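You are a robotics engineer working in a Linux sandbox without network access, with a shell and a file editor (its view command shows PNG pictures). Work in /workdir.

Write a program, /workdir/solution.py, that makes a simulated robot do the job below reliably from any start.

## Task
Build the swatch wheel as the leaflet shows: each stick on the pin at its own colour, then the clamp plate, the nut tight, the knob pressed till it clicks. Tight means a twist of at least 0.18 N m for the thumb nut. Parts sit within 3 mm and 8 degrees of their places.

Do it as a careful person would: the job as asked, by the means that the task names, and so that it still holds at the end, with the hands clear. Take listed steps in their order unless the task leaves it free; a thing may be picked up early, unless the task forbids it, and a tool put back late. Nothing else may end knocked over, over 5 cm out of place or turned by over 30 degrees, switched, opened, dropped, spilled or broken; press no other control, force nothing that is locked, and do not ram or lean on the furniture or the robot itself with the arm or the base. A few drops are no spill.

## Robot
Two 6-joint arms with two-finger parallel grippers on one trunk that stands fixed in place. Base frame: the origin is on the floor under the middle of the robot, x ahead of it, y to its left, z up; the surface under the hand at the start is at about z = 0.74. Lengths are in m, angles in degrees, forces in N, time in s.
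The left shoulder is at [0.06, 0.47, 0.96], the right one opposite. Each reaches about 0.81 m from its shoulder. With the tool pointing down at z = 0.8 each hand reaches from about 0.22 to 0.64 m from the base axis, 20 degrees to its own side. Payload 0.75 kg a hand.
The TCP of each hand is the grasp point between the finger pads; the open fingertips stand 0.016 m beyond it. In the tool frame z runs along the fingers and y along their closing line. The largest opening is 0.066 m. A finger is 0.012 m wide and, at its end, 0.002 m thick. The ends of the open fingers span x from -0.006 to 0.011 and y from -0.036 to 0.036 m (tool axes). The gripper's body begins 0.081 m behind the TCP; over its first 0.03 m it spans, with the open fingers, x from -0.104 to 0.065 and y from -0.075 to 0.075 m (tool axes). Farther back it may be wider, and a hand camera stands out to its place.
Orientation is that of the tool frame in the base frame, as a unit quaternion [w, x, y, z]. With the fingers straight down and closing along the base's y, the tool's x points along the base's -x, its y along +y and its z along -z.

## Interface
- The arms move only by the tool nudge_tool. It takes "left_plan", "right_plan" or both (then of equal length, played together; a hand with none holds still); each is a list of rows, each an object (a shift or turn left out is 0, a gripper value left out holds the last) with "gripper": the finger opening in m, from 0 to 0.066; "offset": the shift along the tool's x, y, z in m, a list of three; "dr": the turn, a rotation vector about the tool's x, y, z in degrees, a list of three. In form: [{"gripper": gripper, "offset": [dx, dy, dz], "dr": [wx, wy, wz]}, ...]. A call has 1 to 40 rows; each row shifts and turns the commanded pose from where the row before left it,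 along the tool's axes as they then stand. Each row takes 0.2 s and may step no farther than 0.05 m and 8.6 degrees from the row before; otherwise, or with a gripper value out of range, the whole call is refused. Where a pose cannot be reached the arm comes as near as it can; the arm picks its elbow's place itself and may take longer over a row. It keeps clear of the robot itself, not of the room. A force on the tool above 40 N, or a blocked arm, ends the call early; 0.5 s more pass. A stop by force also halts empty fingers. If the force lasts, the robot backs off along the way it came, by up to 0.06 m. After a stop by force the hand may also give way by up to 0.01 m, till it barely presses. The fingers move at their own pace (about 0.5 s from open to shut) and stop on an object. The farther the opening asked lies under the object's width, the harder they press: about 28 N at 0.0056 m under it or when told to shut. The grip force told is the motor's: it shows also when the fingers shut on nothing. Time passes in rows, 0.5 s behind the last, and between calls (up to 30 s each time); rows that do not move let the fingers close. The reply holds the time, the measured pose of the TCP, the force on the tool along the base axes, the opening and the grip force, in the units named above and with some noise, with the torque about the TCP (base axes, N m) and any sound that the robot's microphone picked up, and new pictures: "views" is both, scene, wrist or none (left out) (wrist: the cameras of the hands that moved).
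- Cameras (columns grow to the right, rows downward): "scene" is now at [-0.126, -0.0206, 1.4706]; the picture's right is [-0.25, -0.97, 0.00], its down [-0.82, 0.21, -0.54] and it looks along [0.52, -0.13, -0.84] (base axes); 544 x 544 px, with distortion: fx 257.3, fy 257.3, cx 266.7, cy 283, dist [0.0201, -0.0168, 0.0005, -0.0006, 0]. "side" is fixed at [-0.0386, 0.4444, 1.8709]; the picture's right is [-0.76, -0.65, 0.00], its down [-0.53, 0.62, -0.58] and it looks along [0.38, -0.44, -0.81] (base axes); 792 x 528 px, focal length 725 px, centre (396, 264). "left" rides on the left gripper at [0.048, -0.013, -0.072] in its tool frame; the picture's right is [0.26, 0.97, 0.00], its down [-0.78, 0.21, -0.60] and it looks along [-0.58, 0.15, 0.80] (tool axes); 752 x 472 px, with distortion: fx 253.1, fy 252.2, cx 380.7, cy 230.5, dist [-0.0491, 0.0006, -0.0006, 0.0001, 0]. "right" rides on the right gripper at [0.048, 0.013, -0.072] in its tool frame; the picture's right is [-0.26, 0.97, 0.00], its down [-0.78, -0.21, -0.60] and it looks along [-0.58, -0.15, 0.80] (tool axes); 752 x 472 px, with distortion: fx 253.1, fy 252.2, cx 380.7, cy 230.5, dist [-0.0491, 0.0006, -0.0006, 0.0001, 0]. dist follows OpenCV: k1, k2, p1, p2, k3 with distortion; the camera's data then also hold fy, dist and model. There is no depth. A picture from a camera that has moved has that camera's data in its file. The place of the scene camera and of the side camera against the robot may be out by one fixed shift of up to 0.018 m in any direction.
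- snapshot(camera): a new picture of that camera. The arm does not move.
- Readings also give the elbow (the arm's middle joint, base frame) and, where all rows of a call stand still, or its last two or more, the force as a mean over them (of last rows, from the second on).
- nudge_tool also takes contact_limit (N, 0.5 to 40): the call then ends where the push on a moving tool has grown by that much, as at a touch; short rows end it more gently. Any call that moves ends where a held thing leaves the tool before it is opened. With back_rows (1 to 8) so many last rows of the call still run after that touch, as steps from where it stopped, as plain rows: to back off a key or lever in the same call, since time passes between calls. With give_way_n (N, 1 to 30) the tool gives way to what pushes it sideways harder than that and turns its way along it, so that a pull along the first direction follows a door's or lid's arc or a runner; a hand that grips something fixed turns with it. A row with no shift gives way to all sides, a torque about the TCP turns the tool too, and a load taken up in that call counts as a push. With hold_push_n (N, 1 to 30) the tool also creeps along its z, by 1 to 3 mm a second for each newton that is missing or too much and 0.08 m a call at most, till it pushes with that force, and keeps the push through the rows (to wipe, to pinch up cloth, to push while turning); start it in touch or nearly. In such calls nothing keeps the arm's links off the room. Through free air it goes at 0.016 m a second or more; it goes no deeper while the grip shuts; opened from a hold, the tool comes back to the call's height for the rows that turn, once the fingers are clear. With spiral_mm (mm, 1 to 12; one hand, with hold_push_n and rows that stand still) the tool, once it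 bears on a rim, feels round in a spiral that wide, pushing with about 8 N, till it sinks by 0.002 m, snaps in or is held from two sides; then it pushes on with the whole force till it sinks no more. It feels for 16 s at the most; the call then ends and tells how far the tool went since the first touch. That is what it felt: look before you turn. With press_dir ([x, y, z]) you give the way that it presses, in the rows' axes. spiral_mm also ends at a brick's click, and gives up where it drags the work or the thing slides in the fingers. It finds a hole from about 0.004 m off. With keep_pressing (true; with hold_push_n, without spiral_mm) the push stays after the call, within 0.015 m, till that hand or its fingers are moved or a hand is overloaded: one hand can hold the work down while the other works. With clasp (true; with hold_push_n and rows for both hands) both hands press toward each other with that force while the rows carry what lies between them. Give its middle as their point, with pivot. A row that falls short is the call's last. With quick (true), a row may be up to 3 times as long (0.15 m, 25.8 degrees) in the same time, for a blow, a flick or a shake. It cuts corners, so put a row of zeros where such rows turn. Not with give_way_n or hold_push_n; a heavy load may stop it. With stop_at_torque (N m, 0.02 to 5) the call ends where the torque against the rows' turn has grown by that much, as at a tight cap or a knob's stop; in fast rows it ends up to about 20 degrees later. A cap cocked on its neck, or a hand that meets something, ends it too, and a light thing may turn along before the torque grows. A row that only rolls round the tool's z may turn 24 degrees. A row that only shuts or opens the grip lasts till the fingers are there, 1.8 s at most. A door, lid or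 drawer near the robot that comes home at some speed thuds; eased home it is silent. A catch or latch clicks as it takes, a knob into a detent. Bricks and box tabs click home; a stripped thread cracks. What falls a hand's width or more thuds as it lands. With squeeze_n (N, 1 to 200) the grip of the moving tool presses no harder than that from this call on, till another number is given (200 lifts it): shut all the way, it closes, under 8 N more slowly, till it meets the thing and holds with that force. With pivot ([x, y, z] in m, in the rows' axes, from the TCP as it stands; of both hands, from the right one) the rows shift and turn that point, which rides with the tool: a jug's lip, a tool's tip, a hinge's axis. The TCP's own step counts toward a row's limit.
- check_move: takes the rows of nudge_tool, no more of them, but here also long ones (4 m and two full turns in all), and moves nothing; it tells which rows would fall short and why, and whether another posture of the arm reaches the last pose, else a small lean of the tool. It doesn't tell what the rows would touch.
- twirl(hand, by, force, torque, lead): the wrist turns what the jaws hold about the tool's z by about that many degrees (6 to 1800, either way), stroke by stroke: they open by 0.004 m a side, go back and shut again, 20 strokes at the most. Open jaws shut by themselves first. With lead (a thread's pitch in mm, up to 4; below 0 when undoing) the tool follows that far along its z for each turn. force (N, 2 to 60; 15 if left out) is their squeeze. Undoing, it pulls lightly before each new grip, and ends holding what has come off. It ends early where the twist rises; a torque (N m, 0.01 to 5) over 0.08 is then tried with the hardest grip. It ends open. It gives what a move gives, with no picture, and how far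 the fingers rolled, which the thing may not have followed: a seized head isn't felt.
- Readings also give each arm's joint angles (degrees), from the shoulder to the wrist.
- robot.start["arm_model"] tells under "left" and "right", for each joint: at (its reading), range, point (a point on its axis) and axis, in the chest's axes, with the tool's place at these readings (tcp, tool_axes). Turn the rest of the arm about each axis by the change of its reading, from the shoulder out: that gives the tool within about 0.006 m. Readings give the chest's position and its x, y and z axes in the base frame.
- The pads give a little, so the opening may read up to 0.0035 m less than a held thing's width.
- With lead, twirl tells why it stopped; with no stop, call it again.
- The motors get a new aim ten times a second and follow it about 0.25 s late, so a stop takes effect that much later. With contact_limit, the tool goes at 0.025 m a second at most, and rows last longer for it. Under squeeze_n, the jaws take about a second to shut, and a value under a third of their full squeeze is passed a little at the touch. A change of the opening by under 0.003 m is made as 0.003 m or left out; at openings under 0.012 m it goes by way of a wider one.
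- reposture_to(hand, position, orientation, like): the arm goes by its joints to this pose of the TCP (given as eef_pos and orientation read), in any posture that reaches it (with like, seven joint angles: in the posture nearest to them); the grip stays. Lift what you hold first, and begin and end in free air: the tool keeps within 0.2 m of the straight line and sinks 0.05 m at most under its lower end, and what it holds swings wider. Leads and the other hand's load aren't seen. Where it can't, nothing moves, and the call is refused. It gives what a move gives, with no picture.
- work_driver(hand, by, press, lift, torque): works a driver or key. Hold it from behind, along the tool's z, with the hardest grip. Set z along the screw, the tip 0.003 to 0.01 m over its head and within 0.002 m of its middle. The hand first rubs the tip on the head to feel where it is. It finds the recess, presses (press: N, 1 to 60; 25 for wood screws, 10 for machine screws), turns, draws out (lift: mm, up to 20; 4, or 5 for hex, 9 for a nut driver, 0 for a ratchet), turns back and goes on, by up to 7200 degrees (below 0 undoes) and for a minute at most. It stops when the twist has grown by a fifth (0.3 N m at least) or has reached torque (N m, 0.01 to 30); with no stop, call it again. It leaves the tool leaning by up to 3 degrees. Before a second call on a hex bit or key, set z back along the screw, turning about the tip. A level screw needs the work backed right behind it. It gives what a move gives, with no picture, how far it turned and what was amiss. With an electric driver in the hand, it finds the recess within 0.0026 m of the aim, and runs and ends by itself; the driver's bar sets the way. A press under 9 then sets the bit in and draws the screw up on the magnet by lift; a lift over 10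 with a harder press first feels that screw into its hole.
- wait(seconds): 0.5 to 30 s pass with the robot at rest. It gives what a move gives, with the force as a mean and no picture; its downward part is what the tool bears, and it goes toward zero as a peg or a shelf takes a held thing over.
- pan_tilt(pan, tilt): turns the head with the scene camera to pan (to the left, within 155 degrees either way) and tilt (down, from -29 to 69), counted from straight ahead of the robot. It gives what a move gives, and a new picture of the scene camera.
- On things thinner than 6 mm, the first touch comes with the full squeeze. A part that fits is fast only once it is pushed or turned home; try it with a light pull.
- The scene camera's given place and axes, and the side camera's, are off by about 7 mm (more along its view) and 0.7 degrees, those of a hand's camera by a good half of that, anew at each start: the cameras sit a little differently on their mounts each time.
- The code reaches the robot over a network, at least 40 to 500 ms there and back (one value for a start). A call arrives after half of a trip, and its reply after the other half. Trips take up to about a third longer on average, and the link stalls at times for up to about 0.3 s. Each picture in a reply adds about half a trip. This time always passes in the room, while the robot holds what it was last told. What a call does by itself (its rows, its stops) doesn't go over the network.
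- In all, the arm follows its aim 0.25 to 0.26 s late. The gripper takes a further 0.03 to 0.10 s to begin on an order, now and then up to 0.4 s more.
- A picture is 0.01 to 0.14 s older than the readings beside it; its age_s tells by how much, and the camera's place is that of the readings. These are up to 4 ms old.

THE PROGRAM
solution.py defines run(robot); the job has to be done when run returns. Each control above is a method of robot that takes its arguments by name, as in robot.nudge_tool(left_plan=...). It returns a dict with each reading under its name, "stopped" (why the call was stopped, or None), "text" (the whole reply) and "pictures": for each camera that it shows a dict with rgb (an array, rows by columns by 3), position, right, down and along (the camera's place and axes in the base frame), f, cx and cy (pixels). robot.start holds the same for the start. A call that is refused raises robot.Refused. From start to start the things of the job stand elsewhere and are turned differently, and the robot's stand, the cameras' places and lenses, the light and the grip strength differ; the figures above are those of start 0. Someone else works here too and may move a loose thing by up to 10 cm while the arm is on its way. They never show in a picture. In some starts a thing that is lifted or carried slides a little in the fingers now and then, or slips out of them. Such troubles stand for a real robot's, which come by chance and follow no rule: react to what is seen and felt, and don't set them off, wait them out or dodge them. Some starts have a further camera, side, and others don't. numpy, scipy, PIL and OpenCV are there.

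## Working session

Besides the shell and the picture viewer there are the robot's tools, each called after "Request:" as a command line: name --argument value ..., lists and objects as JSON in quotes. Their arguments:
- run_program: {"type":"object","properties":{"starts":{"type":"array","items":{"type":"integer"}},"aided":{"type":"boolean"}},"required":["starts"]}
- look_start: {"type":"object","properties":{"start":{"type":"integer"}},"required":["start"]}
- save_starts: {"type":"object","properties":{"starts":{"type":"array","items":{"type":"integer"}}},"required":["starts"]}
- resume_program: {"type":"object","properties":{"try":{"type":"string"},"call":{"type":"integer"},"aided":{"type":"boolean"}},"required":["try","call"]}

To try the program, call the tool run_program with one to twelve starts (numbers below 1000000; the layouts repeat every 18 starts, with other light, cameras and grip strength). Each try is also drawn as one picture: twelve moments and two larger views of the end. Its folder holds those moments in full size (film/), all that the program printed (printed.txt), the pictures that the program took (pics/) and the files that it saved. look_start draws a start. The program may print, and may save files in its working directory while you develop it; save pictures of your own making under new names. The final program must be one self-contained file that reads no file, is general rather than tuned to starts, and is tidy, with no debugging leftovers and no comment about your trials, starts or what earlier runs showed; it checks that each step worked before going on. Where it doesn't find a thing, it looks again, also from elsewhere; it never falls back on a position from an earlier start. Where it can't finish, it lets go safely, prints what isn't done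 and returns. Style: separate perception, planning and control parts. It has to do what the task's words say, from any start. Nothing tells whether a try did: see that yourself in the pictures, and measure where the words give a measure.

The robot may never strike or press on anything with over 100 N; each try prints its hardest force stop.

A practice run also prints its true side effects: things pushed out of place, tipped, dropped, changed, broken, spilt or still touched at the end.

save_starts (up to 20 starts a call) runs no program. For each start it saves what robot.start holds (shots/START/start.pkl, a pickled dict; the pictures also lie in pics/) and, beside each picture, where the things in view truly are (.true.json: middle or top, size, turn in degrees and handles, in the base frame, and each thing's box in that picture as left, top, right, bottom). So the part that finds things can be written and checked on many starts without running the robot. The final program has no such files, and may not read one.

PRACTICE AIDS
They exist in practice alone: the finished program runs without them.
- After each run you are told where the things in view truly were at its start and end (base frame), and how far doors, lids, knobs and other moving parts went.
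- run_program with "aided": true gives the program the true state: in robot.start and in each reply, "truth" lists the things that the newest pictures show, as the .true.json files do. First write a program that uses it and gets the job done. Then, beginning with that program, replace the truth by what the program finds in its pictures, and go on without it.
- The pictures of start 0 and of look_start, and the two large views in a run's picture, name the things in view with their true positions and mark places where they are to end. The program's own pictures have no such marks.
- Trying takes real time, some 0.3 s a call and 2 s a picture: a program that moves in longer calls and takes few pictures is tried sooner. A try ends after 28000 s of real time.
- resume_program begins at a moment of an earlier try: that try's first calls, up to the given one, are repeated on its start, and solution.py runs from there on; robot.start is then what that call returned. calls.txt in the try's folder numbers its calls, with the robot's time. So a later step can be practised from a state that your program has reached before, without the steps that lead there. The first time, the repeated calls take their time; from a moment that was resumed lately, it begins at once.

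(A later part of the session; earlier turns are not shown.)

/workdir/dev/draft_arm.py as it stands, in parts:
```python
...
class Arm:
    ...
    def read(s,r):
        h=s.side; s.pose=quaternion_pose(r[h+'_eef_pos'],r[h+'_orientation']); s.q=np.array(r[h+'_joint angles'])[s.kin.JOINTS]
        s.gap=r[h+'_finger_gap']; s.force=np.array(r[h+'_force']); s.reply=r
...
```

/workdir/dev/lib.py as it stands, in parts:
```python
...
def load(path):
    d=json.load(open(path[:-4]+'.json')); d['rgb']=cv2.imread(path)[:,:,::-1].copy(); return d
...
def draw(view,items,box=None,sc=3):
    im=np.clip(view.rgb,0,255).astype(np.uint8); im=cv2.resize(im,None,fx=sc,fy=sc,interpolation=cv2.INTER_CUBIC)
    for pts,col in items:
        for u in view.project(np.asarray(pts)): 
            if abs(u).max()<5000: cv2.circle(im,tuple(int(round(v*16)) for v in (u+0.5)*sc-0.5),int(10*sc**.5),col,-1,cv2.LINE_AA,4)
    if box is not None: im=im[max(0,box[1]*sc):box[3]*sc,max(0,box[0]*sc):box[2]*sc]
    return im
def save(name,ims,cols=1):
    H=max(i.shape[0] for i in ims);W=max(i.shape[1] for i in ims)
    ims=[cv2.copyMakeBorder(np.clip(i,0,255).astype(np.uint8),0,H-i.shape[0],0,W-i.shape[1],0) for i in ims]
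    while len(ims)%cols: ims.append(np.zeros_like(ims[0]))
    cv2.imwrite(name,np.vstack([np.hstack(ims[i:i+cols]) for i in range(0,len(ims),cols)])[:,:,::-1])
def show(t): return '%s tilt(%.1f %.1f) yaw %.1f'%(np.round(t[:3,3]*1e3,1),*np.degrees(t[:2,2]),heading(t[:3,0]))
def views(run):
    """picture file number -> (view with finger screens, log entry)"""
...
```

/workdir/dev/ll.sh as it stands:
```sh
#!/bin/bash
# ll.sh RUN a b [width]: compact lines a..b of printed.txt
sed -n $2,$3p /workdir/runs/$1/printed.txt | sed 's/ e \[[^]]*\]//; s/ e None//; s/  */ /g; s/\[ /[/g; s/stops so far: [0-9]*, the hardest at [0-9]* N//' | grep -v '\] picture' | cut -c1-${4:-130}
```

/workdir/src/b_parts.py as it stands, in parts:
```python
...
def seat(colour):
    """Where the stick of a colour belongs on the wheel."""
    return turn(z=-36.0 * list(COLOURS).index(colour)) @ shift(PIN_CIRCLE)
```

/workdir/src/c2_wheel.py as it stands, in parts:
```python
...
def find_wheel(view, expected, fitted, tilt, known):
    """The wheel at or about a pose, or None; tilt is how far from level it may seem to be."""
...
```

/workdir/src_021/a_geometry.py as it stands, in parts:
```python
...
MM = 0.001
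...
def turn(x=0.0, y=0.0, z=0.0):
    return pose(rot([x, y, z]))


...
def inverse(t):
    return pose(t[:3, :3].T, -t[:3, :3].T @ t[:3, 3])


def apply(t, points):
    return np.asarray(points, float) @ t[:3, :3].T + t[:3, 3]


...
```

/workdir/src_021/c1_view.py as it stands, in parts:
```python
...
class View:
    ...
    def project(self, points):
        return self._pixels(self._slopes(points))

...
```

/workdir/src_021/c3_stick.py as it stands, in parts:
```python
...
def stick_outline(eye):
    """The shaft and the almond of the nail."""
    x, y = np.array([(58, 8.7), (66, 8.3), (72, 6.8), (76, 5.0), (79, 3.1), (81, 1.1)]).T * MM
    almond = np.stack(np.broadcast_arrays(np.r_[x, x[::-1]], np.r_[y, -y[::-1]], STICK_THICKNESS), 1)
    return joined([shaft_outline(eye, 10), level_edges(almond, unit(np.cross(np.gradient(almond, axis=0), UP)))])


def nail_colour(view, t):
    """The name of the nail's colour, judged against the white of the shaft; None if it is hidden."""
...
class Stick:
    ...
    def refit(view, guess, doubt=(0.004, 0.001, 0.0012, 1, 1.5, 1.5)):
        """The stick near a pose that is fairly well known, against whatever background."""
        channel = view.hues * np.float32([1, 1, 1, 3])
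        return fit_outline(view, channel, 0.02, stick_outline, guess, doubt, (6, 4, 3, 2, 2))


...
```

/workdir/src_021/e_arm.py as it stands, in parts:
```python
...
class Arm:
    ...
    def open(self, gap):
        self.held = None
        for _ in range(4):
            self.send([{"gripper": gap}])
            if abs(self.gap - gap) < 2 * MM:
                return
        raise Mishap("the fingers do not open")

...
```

View /workdir/v/a.png

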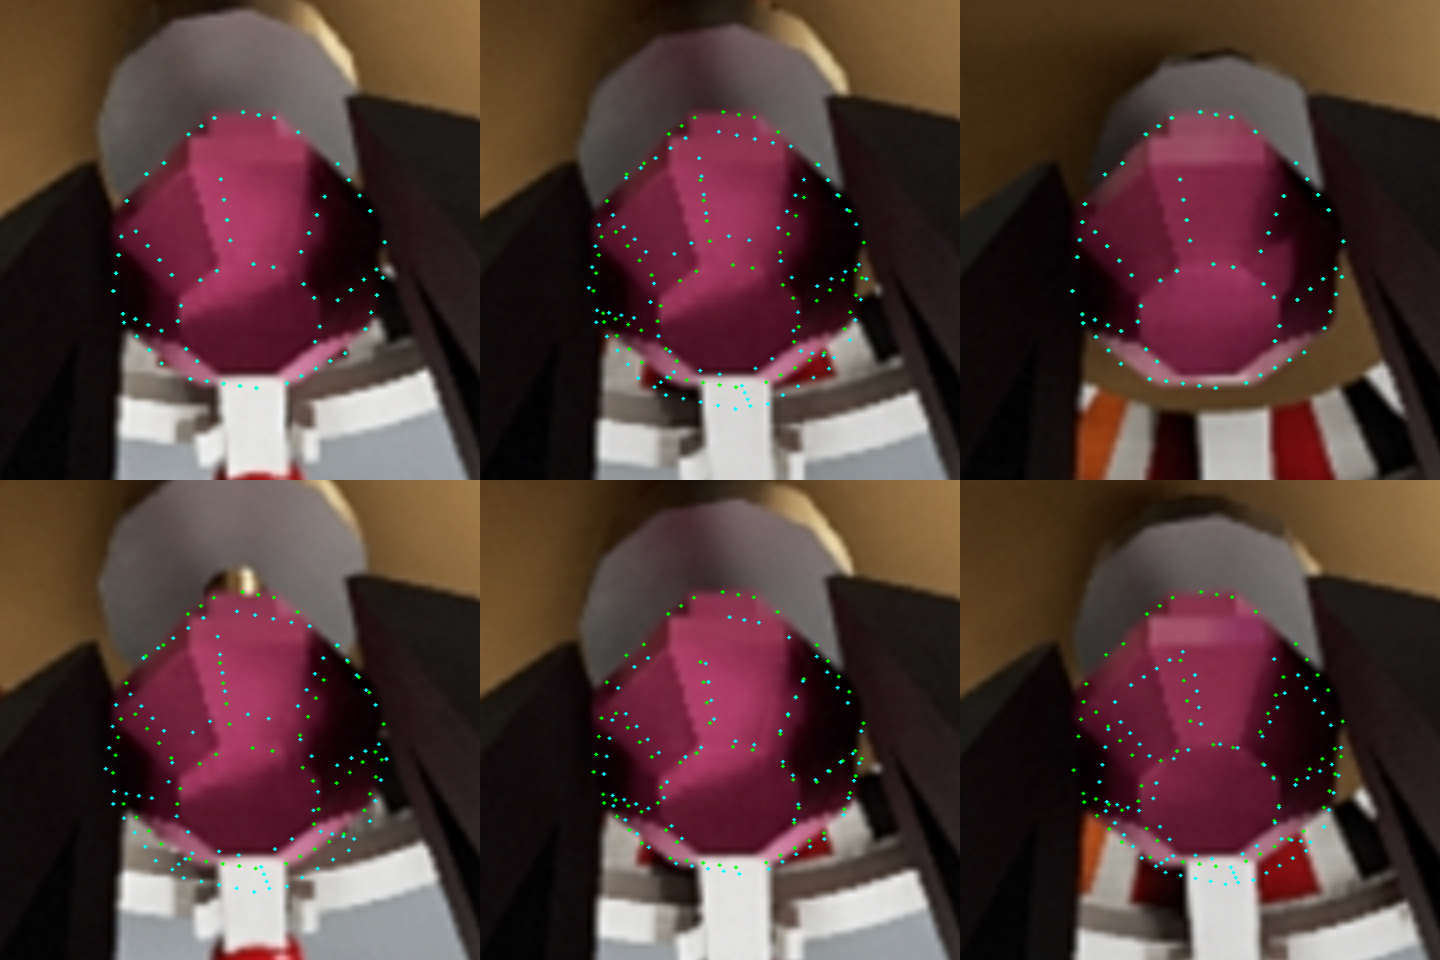

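```bash
cd /workdir && cat dev/x24.py dev/x15.py
```

```text
exec(open('/workdir/dev/lib.py').read())
K=Knob(); V=views('runs/023_start35'); ims=[]
good=None
for k,(f,e) in V.src.items():
    if e['n'] in (526,537,541,549,571,584):
        v=V[k]; tool=e['pose']
        if good is None: good=e['hold']
        f0=K.refit(v,tool@good); h=held_pose(v,K,tool,e['hold'])
        tr=[t for t in e['r']['truth'] if 'knob' in t['name']][0]
        print(e['n'],show(inverse(tool)@f0.pose),'%.2f'%f0.support,f0.count,'|',h is not None and show(h),tr['centre'],tr['tilt'])
        o=lambda t:apply(t,K.outline(apply(inverse(t),v.eye))[0])
        c=v.project(apply(tool@good,[[0,0,0.012]]))[0].astype(int)
        ims.append(draw(v,[(o(f0.pose),(0,255,0))]+([(o(tool@h),(0,255,255))] if h is not None else []),sc=4,box=(c[0]-60,c[1]-60,c[0]+60,c[1]+60)))
save('v/a.png',ims,3)
exec(open('/workdir/dev/lib.py').read())
K=Knob(); mode=sys.argv[1]
for run in sys.argv[2:]:
    V=views('runs/'+run); L=pickle.load(open('runs/%s/log.pkl'%run,'rb')); hold=None
    for k,(f,e) in V.src.items():
        T=[t for t in e['r']['truth'] if 'knob' in t['name']]; W=[t for t in e['r']['truth'] if 'wheel base' in t['name']]
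        if mode=='held':
            if e['held']!='gem knob': hold=None; continue
            if hold is None: hold=e['hold']; print('pick',run,show(hold))
            v=V[k]; T=T[0]; t0=time.time(); h=held_pose(v,K,e['pose'],hold); t0=time.time()-t0; hold=hold if h is None else h; f=K.refit(v,e['pose']@hold); rel=''
            if W and norm((e['pose']-e['wheel'])[:2,3])<0.04:
                w=fit_wheel(v.behind(*Knob.solids(f.pose)),e['wheel'],e['fitted'],0.3)
                d=apply(e['pose']@hold,(0,0,.012))-w.pose[:3,3]; dt=np.array(T['centre'])-np.r_[W[0]['centre'][:2],HUB_HEIGHT]
                rel='rel %s err %s'%(np.round(dt*1e3),np.round((d-dt)*1e3,1))
            print(' ',e['n'],h is not None,'tilt %.0f/%.1f'%(T['tilt'],tilt_of(e['pose']@hold)),np.round(hold[:3,3]*1e3,1),np.round(np.degrees(hold[:2,2]),1),'s%.2f n%d'%(f.support,f.count),rel,'%.1fs'%t0)
        if mode=='post':
            if e['held'] or 'thumb nut' not in e['fitted'] or not W or norm((e['pose']-e['wheel'])[:2,3])>0.15: continue
            v=V[k]; w=find_wheel(v,e['wheel'],e['fitted'],0.7,True)
            if w is None: print(e['n'],'no wheel'); continue
            f=K.refit(v,w.pose@shift(z=KNOB_SEAT+MM),(.5*MM,.5*MM,0.004,7,7,10))
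            print(' ',run,e['n'],T and (np.round((np.array(T[0]['centre'])-np.r_[W[0]['centre'][:2],HUB_HEIGHT+.012])*1e3),T[0]['tilt']),'w%.2f'%w.support,show(inverse(w.pose)@f.pose),'s%.2f n%d'%(f.support,f.count))
        if mode=='find':
            if e['held'] or k%2: continue
            v=V[k]; ax=v.place[:3,2]; spot=v.eye+ax*(BOARD-v.eye[2])/ax[2]
            for lev in (BOARD+4*MM,HUB_HEIGHT+3*MM):
                f=K.find(v,np.r_[spot[:2],lev],0.15)
                ok=f is not None and T and norm(f.pose[:2,3]-T[0]['centre'][:2])<0.03
                if f is not None or (lev<0.76 and T and norm(spot[:2]-T[0]['centre'][:2])<0.13 and v.sees(np.array(T[0]['centre']),20)): print(' ',run,e['n'],'TRUE' if ok else 'false',f and (np.round((apply(f.pose,(0,0,.012))-(T[0]['centre'] if ok else 0))*1e3,1),round(f.support,2),f.count),T and T[0]['tilt'],T and T[0]['centre'][2])
        V.pop(k,None)
```

```bash
cd /workdir && dev/ll.sh 023_start28 302 346 150; dev/ll.sh 023_start28 560 600 150; python3 - <<'P'
import pickle,numpy as np
L=pickle.load(open('runs/023_start28/log.pkl','rb'))
last=None
for e in L:
    T={t['name']:t for t in e['r'].get('truth',[])}
    t=[v for k,v in T.items() if 'teal' in k]; w=[v for k,v in T.items() if 'wheel base' in k]
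    if t and w:
        t=t[0];w=w[0]; d=np.array(t['centre'])-w['centre']; s=(round(np.hypot(*d[:2])*1e3),t['centre'][2],t['tilt'],round((t['yaw']-w['yaw']-90+36*4+180)%360-180))
        if s!=last: print(e['n'],s,e['held'])
        last=s
P
```

```text
# fit_stick teal
# take right teal
 [203 366] l 3 [259.4 -30.1 873.2] q [69 42 61 -1 77 -82] F [-1.2, 2.5, -6.2] g 65.8 0 tw -0.00
 [204 368] l repost [352.3 458.6 901.8] q [2 -4 127 -1 57 1] F [8.4, -0.7, -0.7] g 65.8 0 tw -0.03
 [205 372] r repost [507.9 -285.7 875.2] q [23 32 80 -2 69 -160] F [-10.4, -2.7, -0.4] g 66.1 0 tw -0.04
 [206 374] r 8 [507.5 -286.1 807.7] q [23 38 83 -2 60 -160] F [-0.5, -0.5, 3.2] g 66.1 0 tw 0.06
 find teal [534.8 -285.6 757.3] -> [533. -278.7 759.1] tilt(0.9 0.1) yaw -179.7 s0.97 n74
 [208 377] r 7 [505.4 -278.9 786. ] q [24 41 83 -2 58 -157] F [2.9, 1.2, 3.3] g 39.4 0 tw 0.07
 [209 379] r 5 [505.6 -278. 773.3] q [24 42 83 -2 56 -157] F [1.8, 0.1, 3.9] g 27.3 0 tw -0.00
 [210 380] r 3 [505.6 -277.8 768.9] q [24 42 84 -2 55 -157] F [2.1, 0.5, 3.5] g 27.3 0 tw 0.02
 [211 382] r 1 [505.5 -277.6 768.9] q [24 42 83 -2 55 -157] F [-0.2, -1.2, 4.6] g 9.9 33 tw -0.01
 [212 383] r 5 [505.5 -277.1 798.3] q [24 39 83 -2 58 -157] F [0.7, 0.1, -6.2] g 9.9 33 tw 0.00
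 held_pose teal -> [24.5 -1.5 17.3] tilt(7.8 0.1) yaw 179.4
 [214 387] r 4 [505.9 -277.1 874.5] q [24 32 80 -2 69 -158] F [0.5, 0.2, -6.2] g 9.9 33 tw 0.00
 [215 389] r repost [253.7 6.3 875.4] q [71 37 72 -10 71 -102] F [-3.8, -12.7, -1.5] g 9.9 33 tw -0.01
 held_pose teal -> [24.3 -1.5 17.2] tilt(7.5 0.1) yaw 178.9
 find_wheel True -> [312. 3.6 786.1] tilt(-0.6 -0.1) yaw -40.4 s0.95 n162
# thread_pin right
 [217 393] r 8 [253.4 7.2 810.8] q [71 42 76 -11 62 -100] F [1.1, 1.5, 3.8] g 9.9 33 tw 0.09
 held_pose teal -> [24.3 -1.6 17.4] tilt(8.0 0.1) yaw 178.6
 find_wheel True -> [310.3 3.7 785.6] tilt(0.1 -0.1) yaw -40.2 s0.89 n143
 offset right -> [1.5 0.3 3.6]
 [219 396] r 7 [252.2 6.9 811.5] q [72 42 76 -11 61 -100] F [0.3, 2.8, 3.3] g 9.9 33 tw 0.07
 [220 398] r 3 [251.9 7.2 803.7] q [72 42 77 -11 60 -100] F [1.6, 2.2, 3.0] g 9.9 32 tw -0.00
 [221 399] r 2 [251.8 7. 800.7] q [72 43 77 -11 60 -99] F [1.7, 2.1, 2.7] g 9.9 33 tw 0.04
 held_pose teal -> [25.5 -1.5 16.7] tilt(8.8 0.1) yaw 178.4
 find_wheel True -> [310.1 3.8 785.2] tilt(0.1 -0.1) yaw -40.1 s0.88 n133
 offset right -> [1.1 -0.1 -5.1]
 [223 400] r 1 [251.6 7. 800.7] q [72 43 77 -11 60 -99] F [0.2, -0.2, 3.2] g 10.4 7 tw 0.05
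 [224 402] r 2 [251.5 6.7 799. ] q [72 43 77 -11 60 -99] F [0.4, 2.2, 5.2] g 10.4 8 tw 0.01
 [225 403] r 2 [251.5 7.1 798.7] q [72 43 77 -11 59 -99] F [1.1, 0.4, 6.1] g 10.4 8 tw 0.01
 [226 404] r 2 [251.6 7.2 798.7] q [72 43 77 -11 59 -99] F [-0.2, -0.8, 8.7] g 10.4 7 tw 0.01
 [227 405] r 1 [251. 6.3 793.9] q [72 43 77 -11 59 -99] F [-1.7, -6.3, 3.7] g 20.3 0 tw -0.05
 [228 407] r 5 [249.2 6.4 828.4] q [72 40 76 -11 64 -100] F [1.0, 0.0, -5.8] g 20.6 0 tw 0.00
 [229 409] r 1 [249.3 6.4 828.7] q [72 40 76 -11 64 -100] F [0.8, 1.1, -6.5] g 66.1 0 tw 0.04
# inspect_sticks
 find_wheel True -> [310.5 3.9 785.5] tilt(-0.1 -0.0) yaw -40.2 s0.94 n174
 stick_is_seated teal -> True
# fit_stick blue
# inspect_sticks
 find_wheel True -> [308.7 3.7 784. ] tilt(0.1 -0.5) yaw -40.9 s0.86 n113
 stick_is_seated black -> True
# inspect_sticks
 find_wheel True -> [308.8 3.3 783.8] tilt(-0.0 -0.0) yaw -40.9 s0.86 n114
 stick_is_seated red -> False
 stick_is_seated orange -> True
 stick_is_seated yellow -> False
 stick_is_seated green -> False
 stick_is_seated teal -> False
 stick_is_seated blue -> False
 stick_is_seated purple -> True
 stick_is_seated pink -> True
 stick_is_seated brown -> False
 stick_is_seated black -> True
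 [369 637] l 4 [364.9 1. 874.4] q [57 50 46 1 86 50] F [0.9, -3.4, -3.7] g 65.5 0 tw -0.04
 [370 639] l repost [318.1 -7.4 893.5] q [62 44 55 0 83 -2] F [10.3, -17.2, 0.1] g 65.5 0 tw 0.02
 find_wheel True -> [310. 2.8 783.8] tilt(-0.1 0.1) yaw -40.8 s0.89 n214
 stick_is_seated red -> True
 stick_is_seated yellow -> False
 stick_is_seated green -> True
 stick_is_seated teal -> False
 stick_is_seated blue -> False
 stick_is_seated brown -> True
 [372 642] l repost [320.4 10.6 893.8] q [61 40 62 0 80 86] F [7.7, -16.4, 0.3] g 65.5 0 tw -0.01
 find_wheel True -> [309.7 1.5 783.7] tilt(0.1 0.2) yaw -41.1 s0.85 n205
 stick_is_seated yellow -> False
 stick_is_seated teal -> False
 stick_is_seated blue -> True
 [374 647] l repost [298.9 -5.3 892.9] q [64 41 60 0 81 -91] F [-7.5, 13.3, -0.6] g 65.5 0 tw 0.03
 find_wheel True -> [311.5 2.1 784.1] tilt(-0.1 0.0) yaw -41.1 s0.80 n194
 stick_is_seated yellow -> True
 stick_is_seated teal -> False
# fit_stick teal
 [376 650] l repost [314.7 -4.1 885.2] q [62 43 58 0 81 -2] F [-5.0, 9.2, 0.4] g 65.5 0 tw -0.04
```

```bash
cd /workdir && python3 - <<'P'
import pickle,numpy as np
L=pickle.load(open('runs/023_start28/log.pkl','rb'))
e=[e for e in L if e['n']==371][0]
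for t in e['r']['truth']: print(t['name'],t['centre'],t['yaw'],t['tilt'],t.get('foot_top_z'))
P
cat > dev/x25.py <<'P'
exec(open('/workdir/dev/lib.py').read())
run,col=sys.argv[1],sys.argv[2]; ns=[int(a) for a in sys.argv[3:]]
V=views('runs/'+run); ims=[]; S=Stick(col)
for k,(f,e) in V.src.items():
    if e['n'] in ns:
        v=V[k]; w=find_wheel(v,e['wheel'],e['fitted'],1.0,True).pose; place=w@seat(col)
        fits=[S.refit(v,place@turn(z=yaw),(MM,MM,MM,1,1,3)) for yaw in (0,-3.5,3.5)]; f=max(fits,key=lambda f:f.count)
        print(e['n'],show(inverse(place)@f.pose),'%.2f'%f.support,f.count,nail_colour(v,f.pose))
        o=lambda t:apply(t,stick_outline(apply(inverse(t),v.eye))[0])
        c=v.project(apply(place,[[0.035,0,0]]))[0].astype(int)
        ims.append(draw(v,[(o(f.pose),(0,255,0))],sc=3,box=(c[0]-100,c[1]-100,c[0]+100,c[1]+100)))
save('v/a.png',ims,3)
P
python3 dev/x25.py 023_start28 teal 230 368 371 373 375
```

```text
swatch wheel base [0.307, 0.003, 0.784] -130.0 0 [0.74, 0.829]
swatch stick [0.361, -0.041, 0.786] -40.0 0 [0.783, 0.789]
swatch stick [0.324, -0.065, 0.786] -76.0 0 [0.783, 0.789]
swatch stick [0.281, -0.061, 0.786] -112.0 0 [0.783, 0.789]
swatch stick [0.248, -0.035, 0.786] -148.0 0 [0.783, 0.789]
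swatch stick [0.24, 0.007, 0.788] 174.0 9 [0.778, 0.798]
swatch stick [0.254, 0.047, 0.786] 140.0 0 [0.783, 0.789]
swatch stick [0.291, 0.07, 0.786] 103.0 0 [0.783, 0.789]
swatch stick [0.333, 0.067, 0.786] 68.0 0 [0.783, 0.789]
swatch stick [0.366, 0.039, 0.786] 32.0 0 [0.783, 0.789]
swatch stick [0.376, -0.002, 0.786] -3.0 0 [0.783, 0.789]
clamp plate [0.617, 0.316, 0.756] -95.0 0 [0.746, 0.765]
thumb nut [0.576, -0.181, 0.752] 100.0 0 [0.746, 0.758]
gem knob [0.567, -0.355, 0.752] 96.0 0 [0.74, 0.764]
right swatch board [0.545, -0.21, 0.748] -90.0 0 [0.74, 0.756]
left swatch board [0.562, 0.321, 0.748] -95.0 0 [0.74, 0.756]
230 [-0.2 -0.2 -0.1] tilt(0.5 0.0) yaw -0.8 0.65 39 teal
368 [0. 0. 0.] tilt(0.0 0.0) yaw 0.0 0.00 0 None
371 [-0.8  1.6  0.8] tilt(-0.3 0.0) yaw -2.6 0.56 25 None
373 [-0.7 -0.7  0.9] tilt(-0.5 -0.1) yaw 0.2 0.82 41 None
375 [1.7 0.7 0.3] tilt(1.0 0.1) yaw 2.6 0.50 28 teal
```

View /workdir/v/a.png

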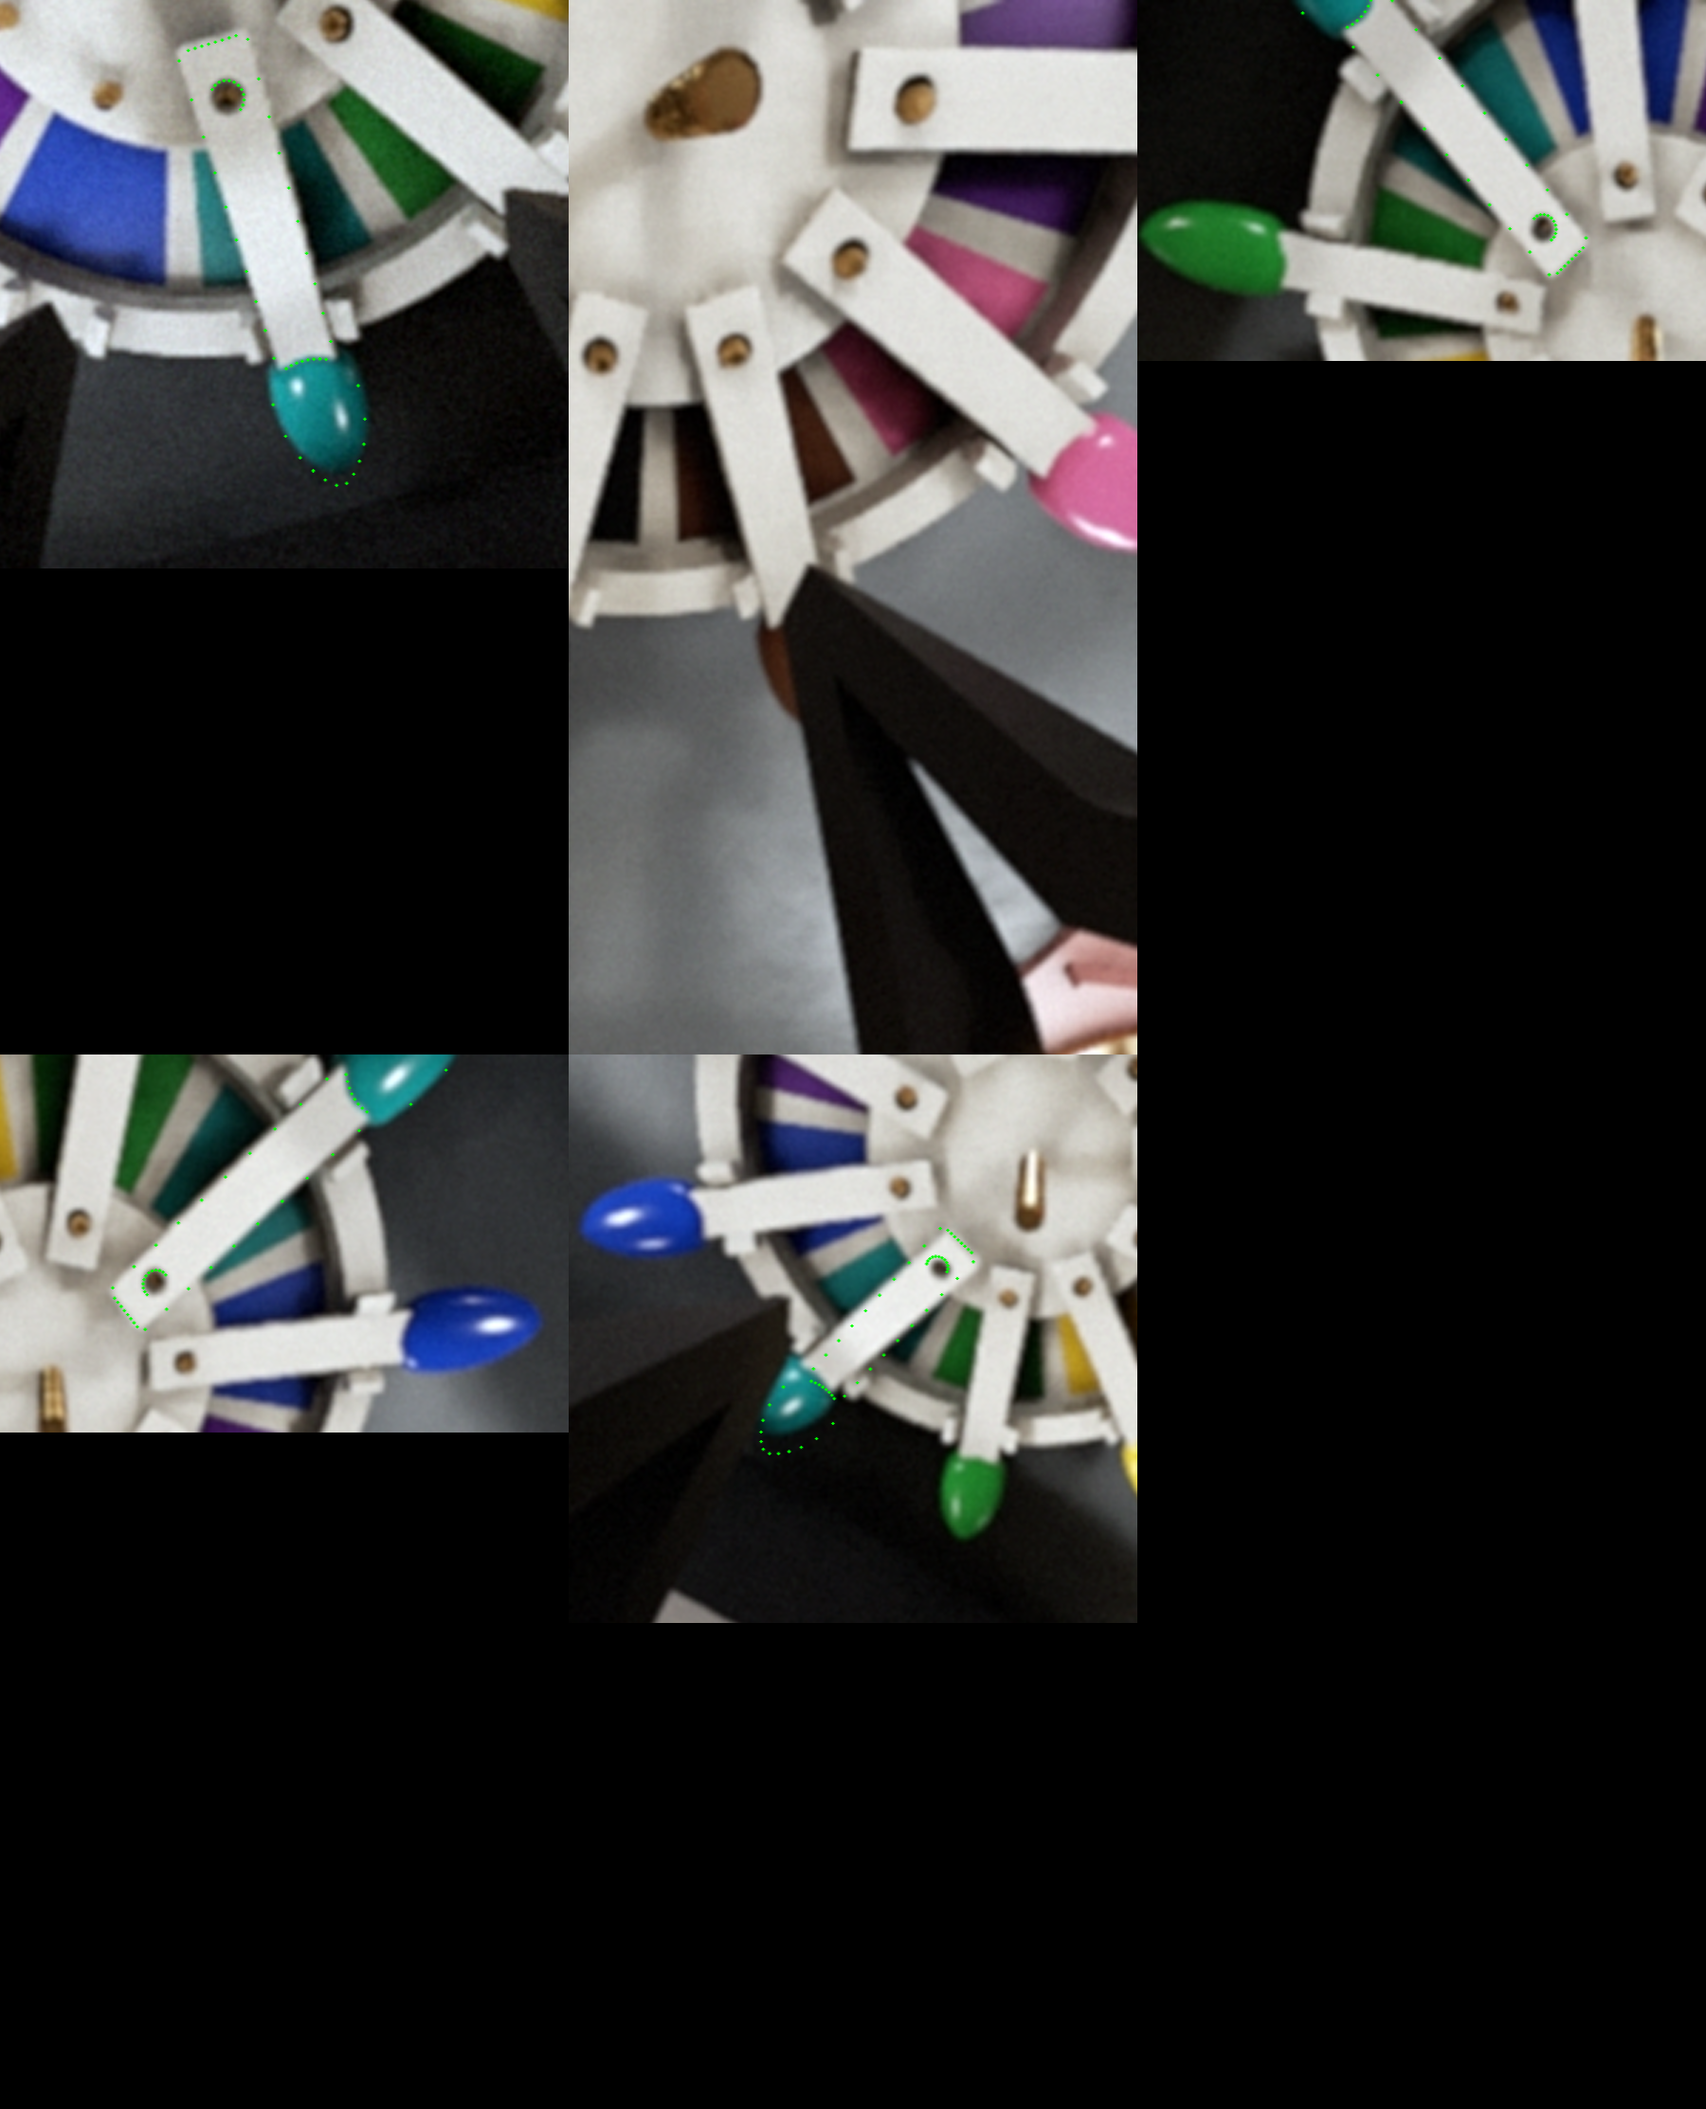

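```bash
cd /workdir && python3 - <<'P'
import pickle,numpy as np,glob
# tilt of the sticks on the wheel over time
for run in sorted(glob.glob('runs/023_*'))+sorted(glob.glob('runs/021_*')):
    L=pickle.load(open(run+'/log.pkl','rb')); st={}
    for e in L:
        T=e['r'].get('truth',[]); w=[t for t in T if 'wheel base' in t['name']]
        if not w or not e['fitted']: continue
        w=w[0]
        for t in T:
            if t['name']!='swatch stick': continue
            d=np.array(t['centre'])-w['centre']
            if np.hypot(*d[:2])>0.09 or d[2]>0.012: continue
            k=int(round((w['yaw']+90-t['yaw'])/36))%10
            if k>=len([f for f in e['fitted'] if ' ' not in f]): continue
            s=(t['tilt'],)
            if st.get(k,(0,))!=s and (t['tilt']>1 or st.get(k,(0,))[0]>1): print(run[5:],e['n'],k,len(e['fitted']),'tilt',t['tilt'],'r %.0f'%(np.hypot(*d[:2])*1e3),'yaw %.0f'%((t['yaw']-w['yaw']-90+36*k+180)%360-180),t['centre'][2],t['foot_top_z'])
            st[k]=s
P
```

```text
023_start20 237 4 5 tilt 9 r 66 yaw 0 0.788 [0.778, 0.798]
023_start20 404 9 10 tilt 9 r 67 yaw 2 0.788 [0.778, 0.798]
023_start20 445 9 10 tilt 0 r 69 yaw 0 0.786 [0.783, 0.789]
023_start20 495 4 10 tilt 0 r 70 yaw 0 0.786 [0.783, 0.789]
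023_start23 682 3 4 tilt 8 r 72 yaw -1 0.787 [0.777, 0.797]
023_start26 289 7 8 tilt 9 r 68 yaw 1 0.788 [0.778, 0.798]
023_start26 375 7 9 tilt 10 r 69 yaw 0 0.792 [0.78, 0.803]
023_start26 390 7 9 tilt 3 r 66 yaw 1 0.792 [0.786, 0.797]
023_start26 391 7 9 tilt 4 r 66 yaw 1 0.791 [0.785, 0.797]
023_start26 392 7 9 tilt 5 r 66 yaw 1 0.79 [0.783, 0.797]
023_start26 394 7 9 tilt 9 r 66 yaw 1 0.788 [0.778, 0.798]
023_start26 439 7 10 tilt 0 r 70 yaw 0 0.786 [0.783, 0.789]
023_start28 172 2 3 tilt 7 r 69 yaw 0 0.787 [0.779, 0.796]
023_start28 173 2 3 tilt 0 r 69 yaw -1 0.786 [0.783, 0.789]
023_start28 227 4 5 tilt 9 r 67 yaw -2 0.788 [0.778, 0.798]
023_start33 266 6 7 tilt 9 r 68 yaw -2 0.788 [0.778, 0.798]
023_start33 376 6 9 tilt 8 r 68 yaw -1 0.788 [0.778, 0.798]
023_start33 384 6 9 tilt 6 r 67 yaw -1 0.792 [0.784, 0.8]
023_start33 388 6 9 tilt 8 r 68 yaw 0 0.788 [0.779, 0.798]
023_start33 391 6 10 tilt 7 r 68 yaw 0 0.787 [0.778, 0.796]
023_start33 439 6 10 tilt 0 r 68 yaw 0 0.786 [0.783, 0.789]
023_start39 407 9 10 tilt 8 r 68 yaw 1 0.787 [0.778, 0.797]
023_start39 456 9 10 tilt 0 r 69 yaw 0 0.786 [0.783, 0.789]
023_start39 577 8 12 tilt 2 r 69 yaw 1 0.788 [0.784, 0.793]
023_start39 578 8 12 tilt 0 r 69 yaw 1 0.786 [0.783, 0.79]
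023_start39 600 0 12 tilt 3 r 69 yaw -1 0.788 [0.784, 0.792]
023_start39 600 1 12 tilt 2 r 69 yaw 0 0.786 [0.782, 0.791]
023_start39 600 2 12 tilt 2 r 69 yaw 0 0.785 [0.78, 0.79]
023_start39 600 4 12 tilt 2 r 69 yaw 0 0.786 [0.782, 0.791]
023_start39 600 5 12 tilt 3 r 69 yaw 1 0.788 [0.784, 0.792]
023_start39 600 6 12 tilt 3 r 69 yaw 0 0.79 [0.785, 0.795]
023_start39 600 7 12 tilt 3 r 68 yaw 0 0.791 [0.786, 0.796]
023_start39 600 8 12 tilt 3 r 69 yaw 0 0.791 [0.786, 0.797]
023_start39 600 9 12 tilt 3 r 69 yaw 1 0.79 [0.785, 0.795]
023_start39 601 0 12 tilt 2 r 69 yaw -1 0.788 [0.784, 0.792]
023_start39 603 5 12 tilt 2 r 69 yaw 1 0.788 [0.784, 0.792]
023_start39 604 0 12 tilt 3 r 69 yaw -1 0.788 [0.785, 0.792]
023_start39 604 4 12 tilt 3 r 69 yaw 0 0.786 [0.782, 0.791]
023_start39 604 5 12 tilt 3 r 69 yaw 1 0.788 [0.785, 0.792]
023_start39 608 0 12 tilt 0 r 69 yaw -1 0.786 [0.783, 0.789]
023_start39 608 1 12 tilt 0 r 69 yaw 0 0.786 [0.783, 0.79]
023_start39 608 2 12 tilt 0 r 69 yaw 0 0.786 [0.783, 0.79]
023_start39 608 4 12 tilt 0 r 69 yaw 0 0.786 [0.783, 0.789]
023_start39 608 5 12 tilt 0 r 69 yaw 0 0.786 [0.783, 0.789]
023_start39 608 6 12 tilt 0 r 70 yaw 0 0.786 [0.783, 0.789]
023_start39 608 7 12 tilt 0 r 69 yaw 0 0.786 [0.783, 0.79]
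023_start39 608 8 12 tilt 0 r 69 yaw 0 0.786 [0.783, 0.79]
023_start39 608 9 12 tilt 0 r 69 yaw 1 0.786 [0.783, 0.79]
021_start1 333 8 9 tilt 5 r 70 yaw -1 0.787 [0.78, 0.794]
021_start1 334 8 9 tilt 0 r 70 yaw -1 0.786 [0.783, 0.789]
021_start15 546 0 1 tilt 9 r 68 yaw -1 0.788 [0.778, 0.798]
021_start15 918 0 10 tilt 0 r 70 yaw 0 0.786 [0.783, 0.789]
```

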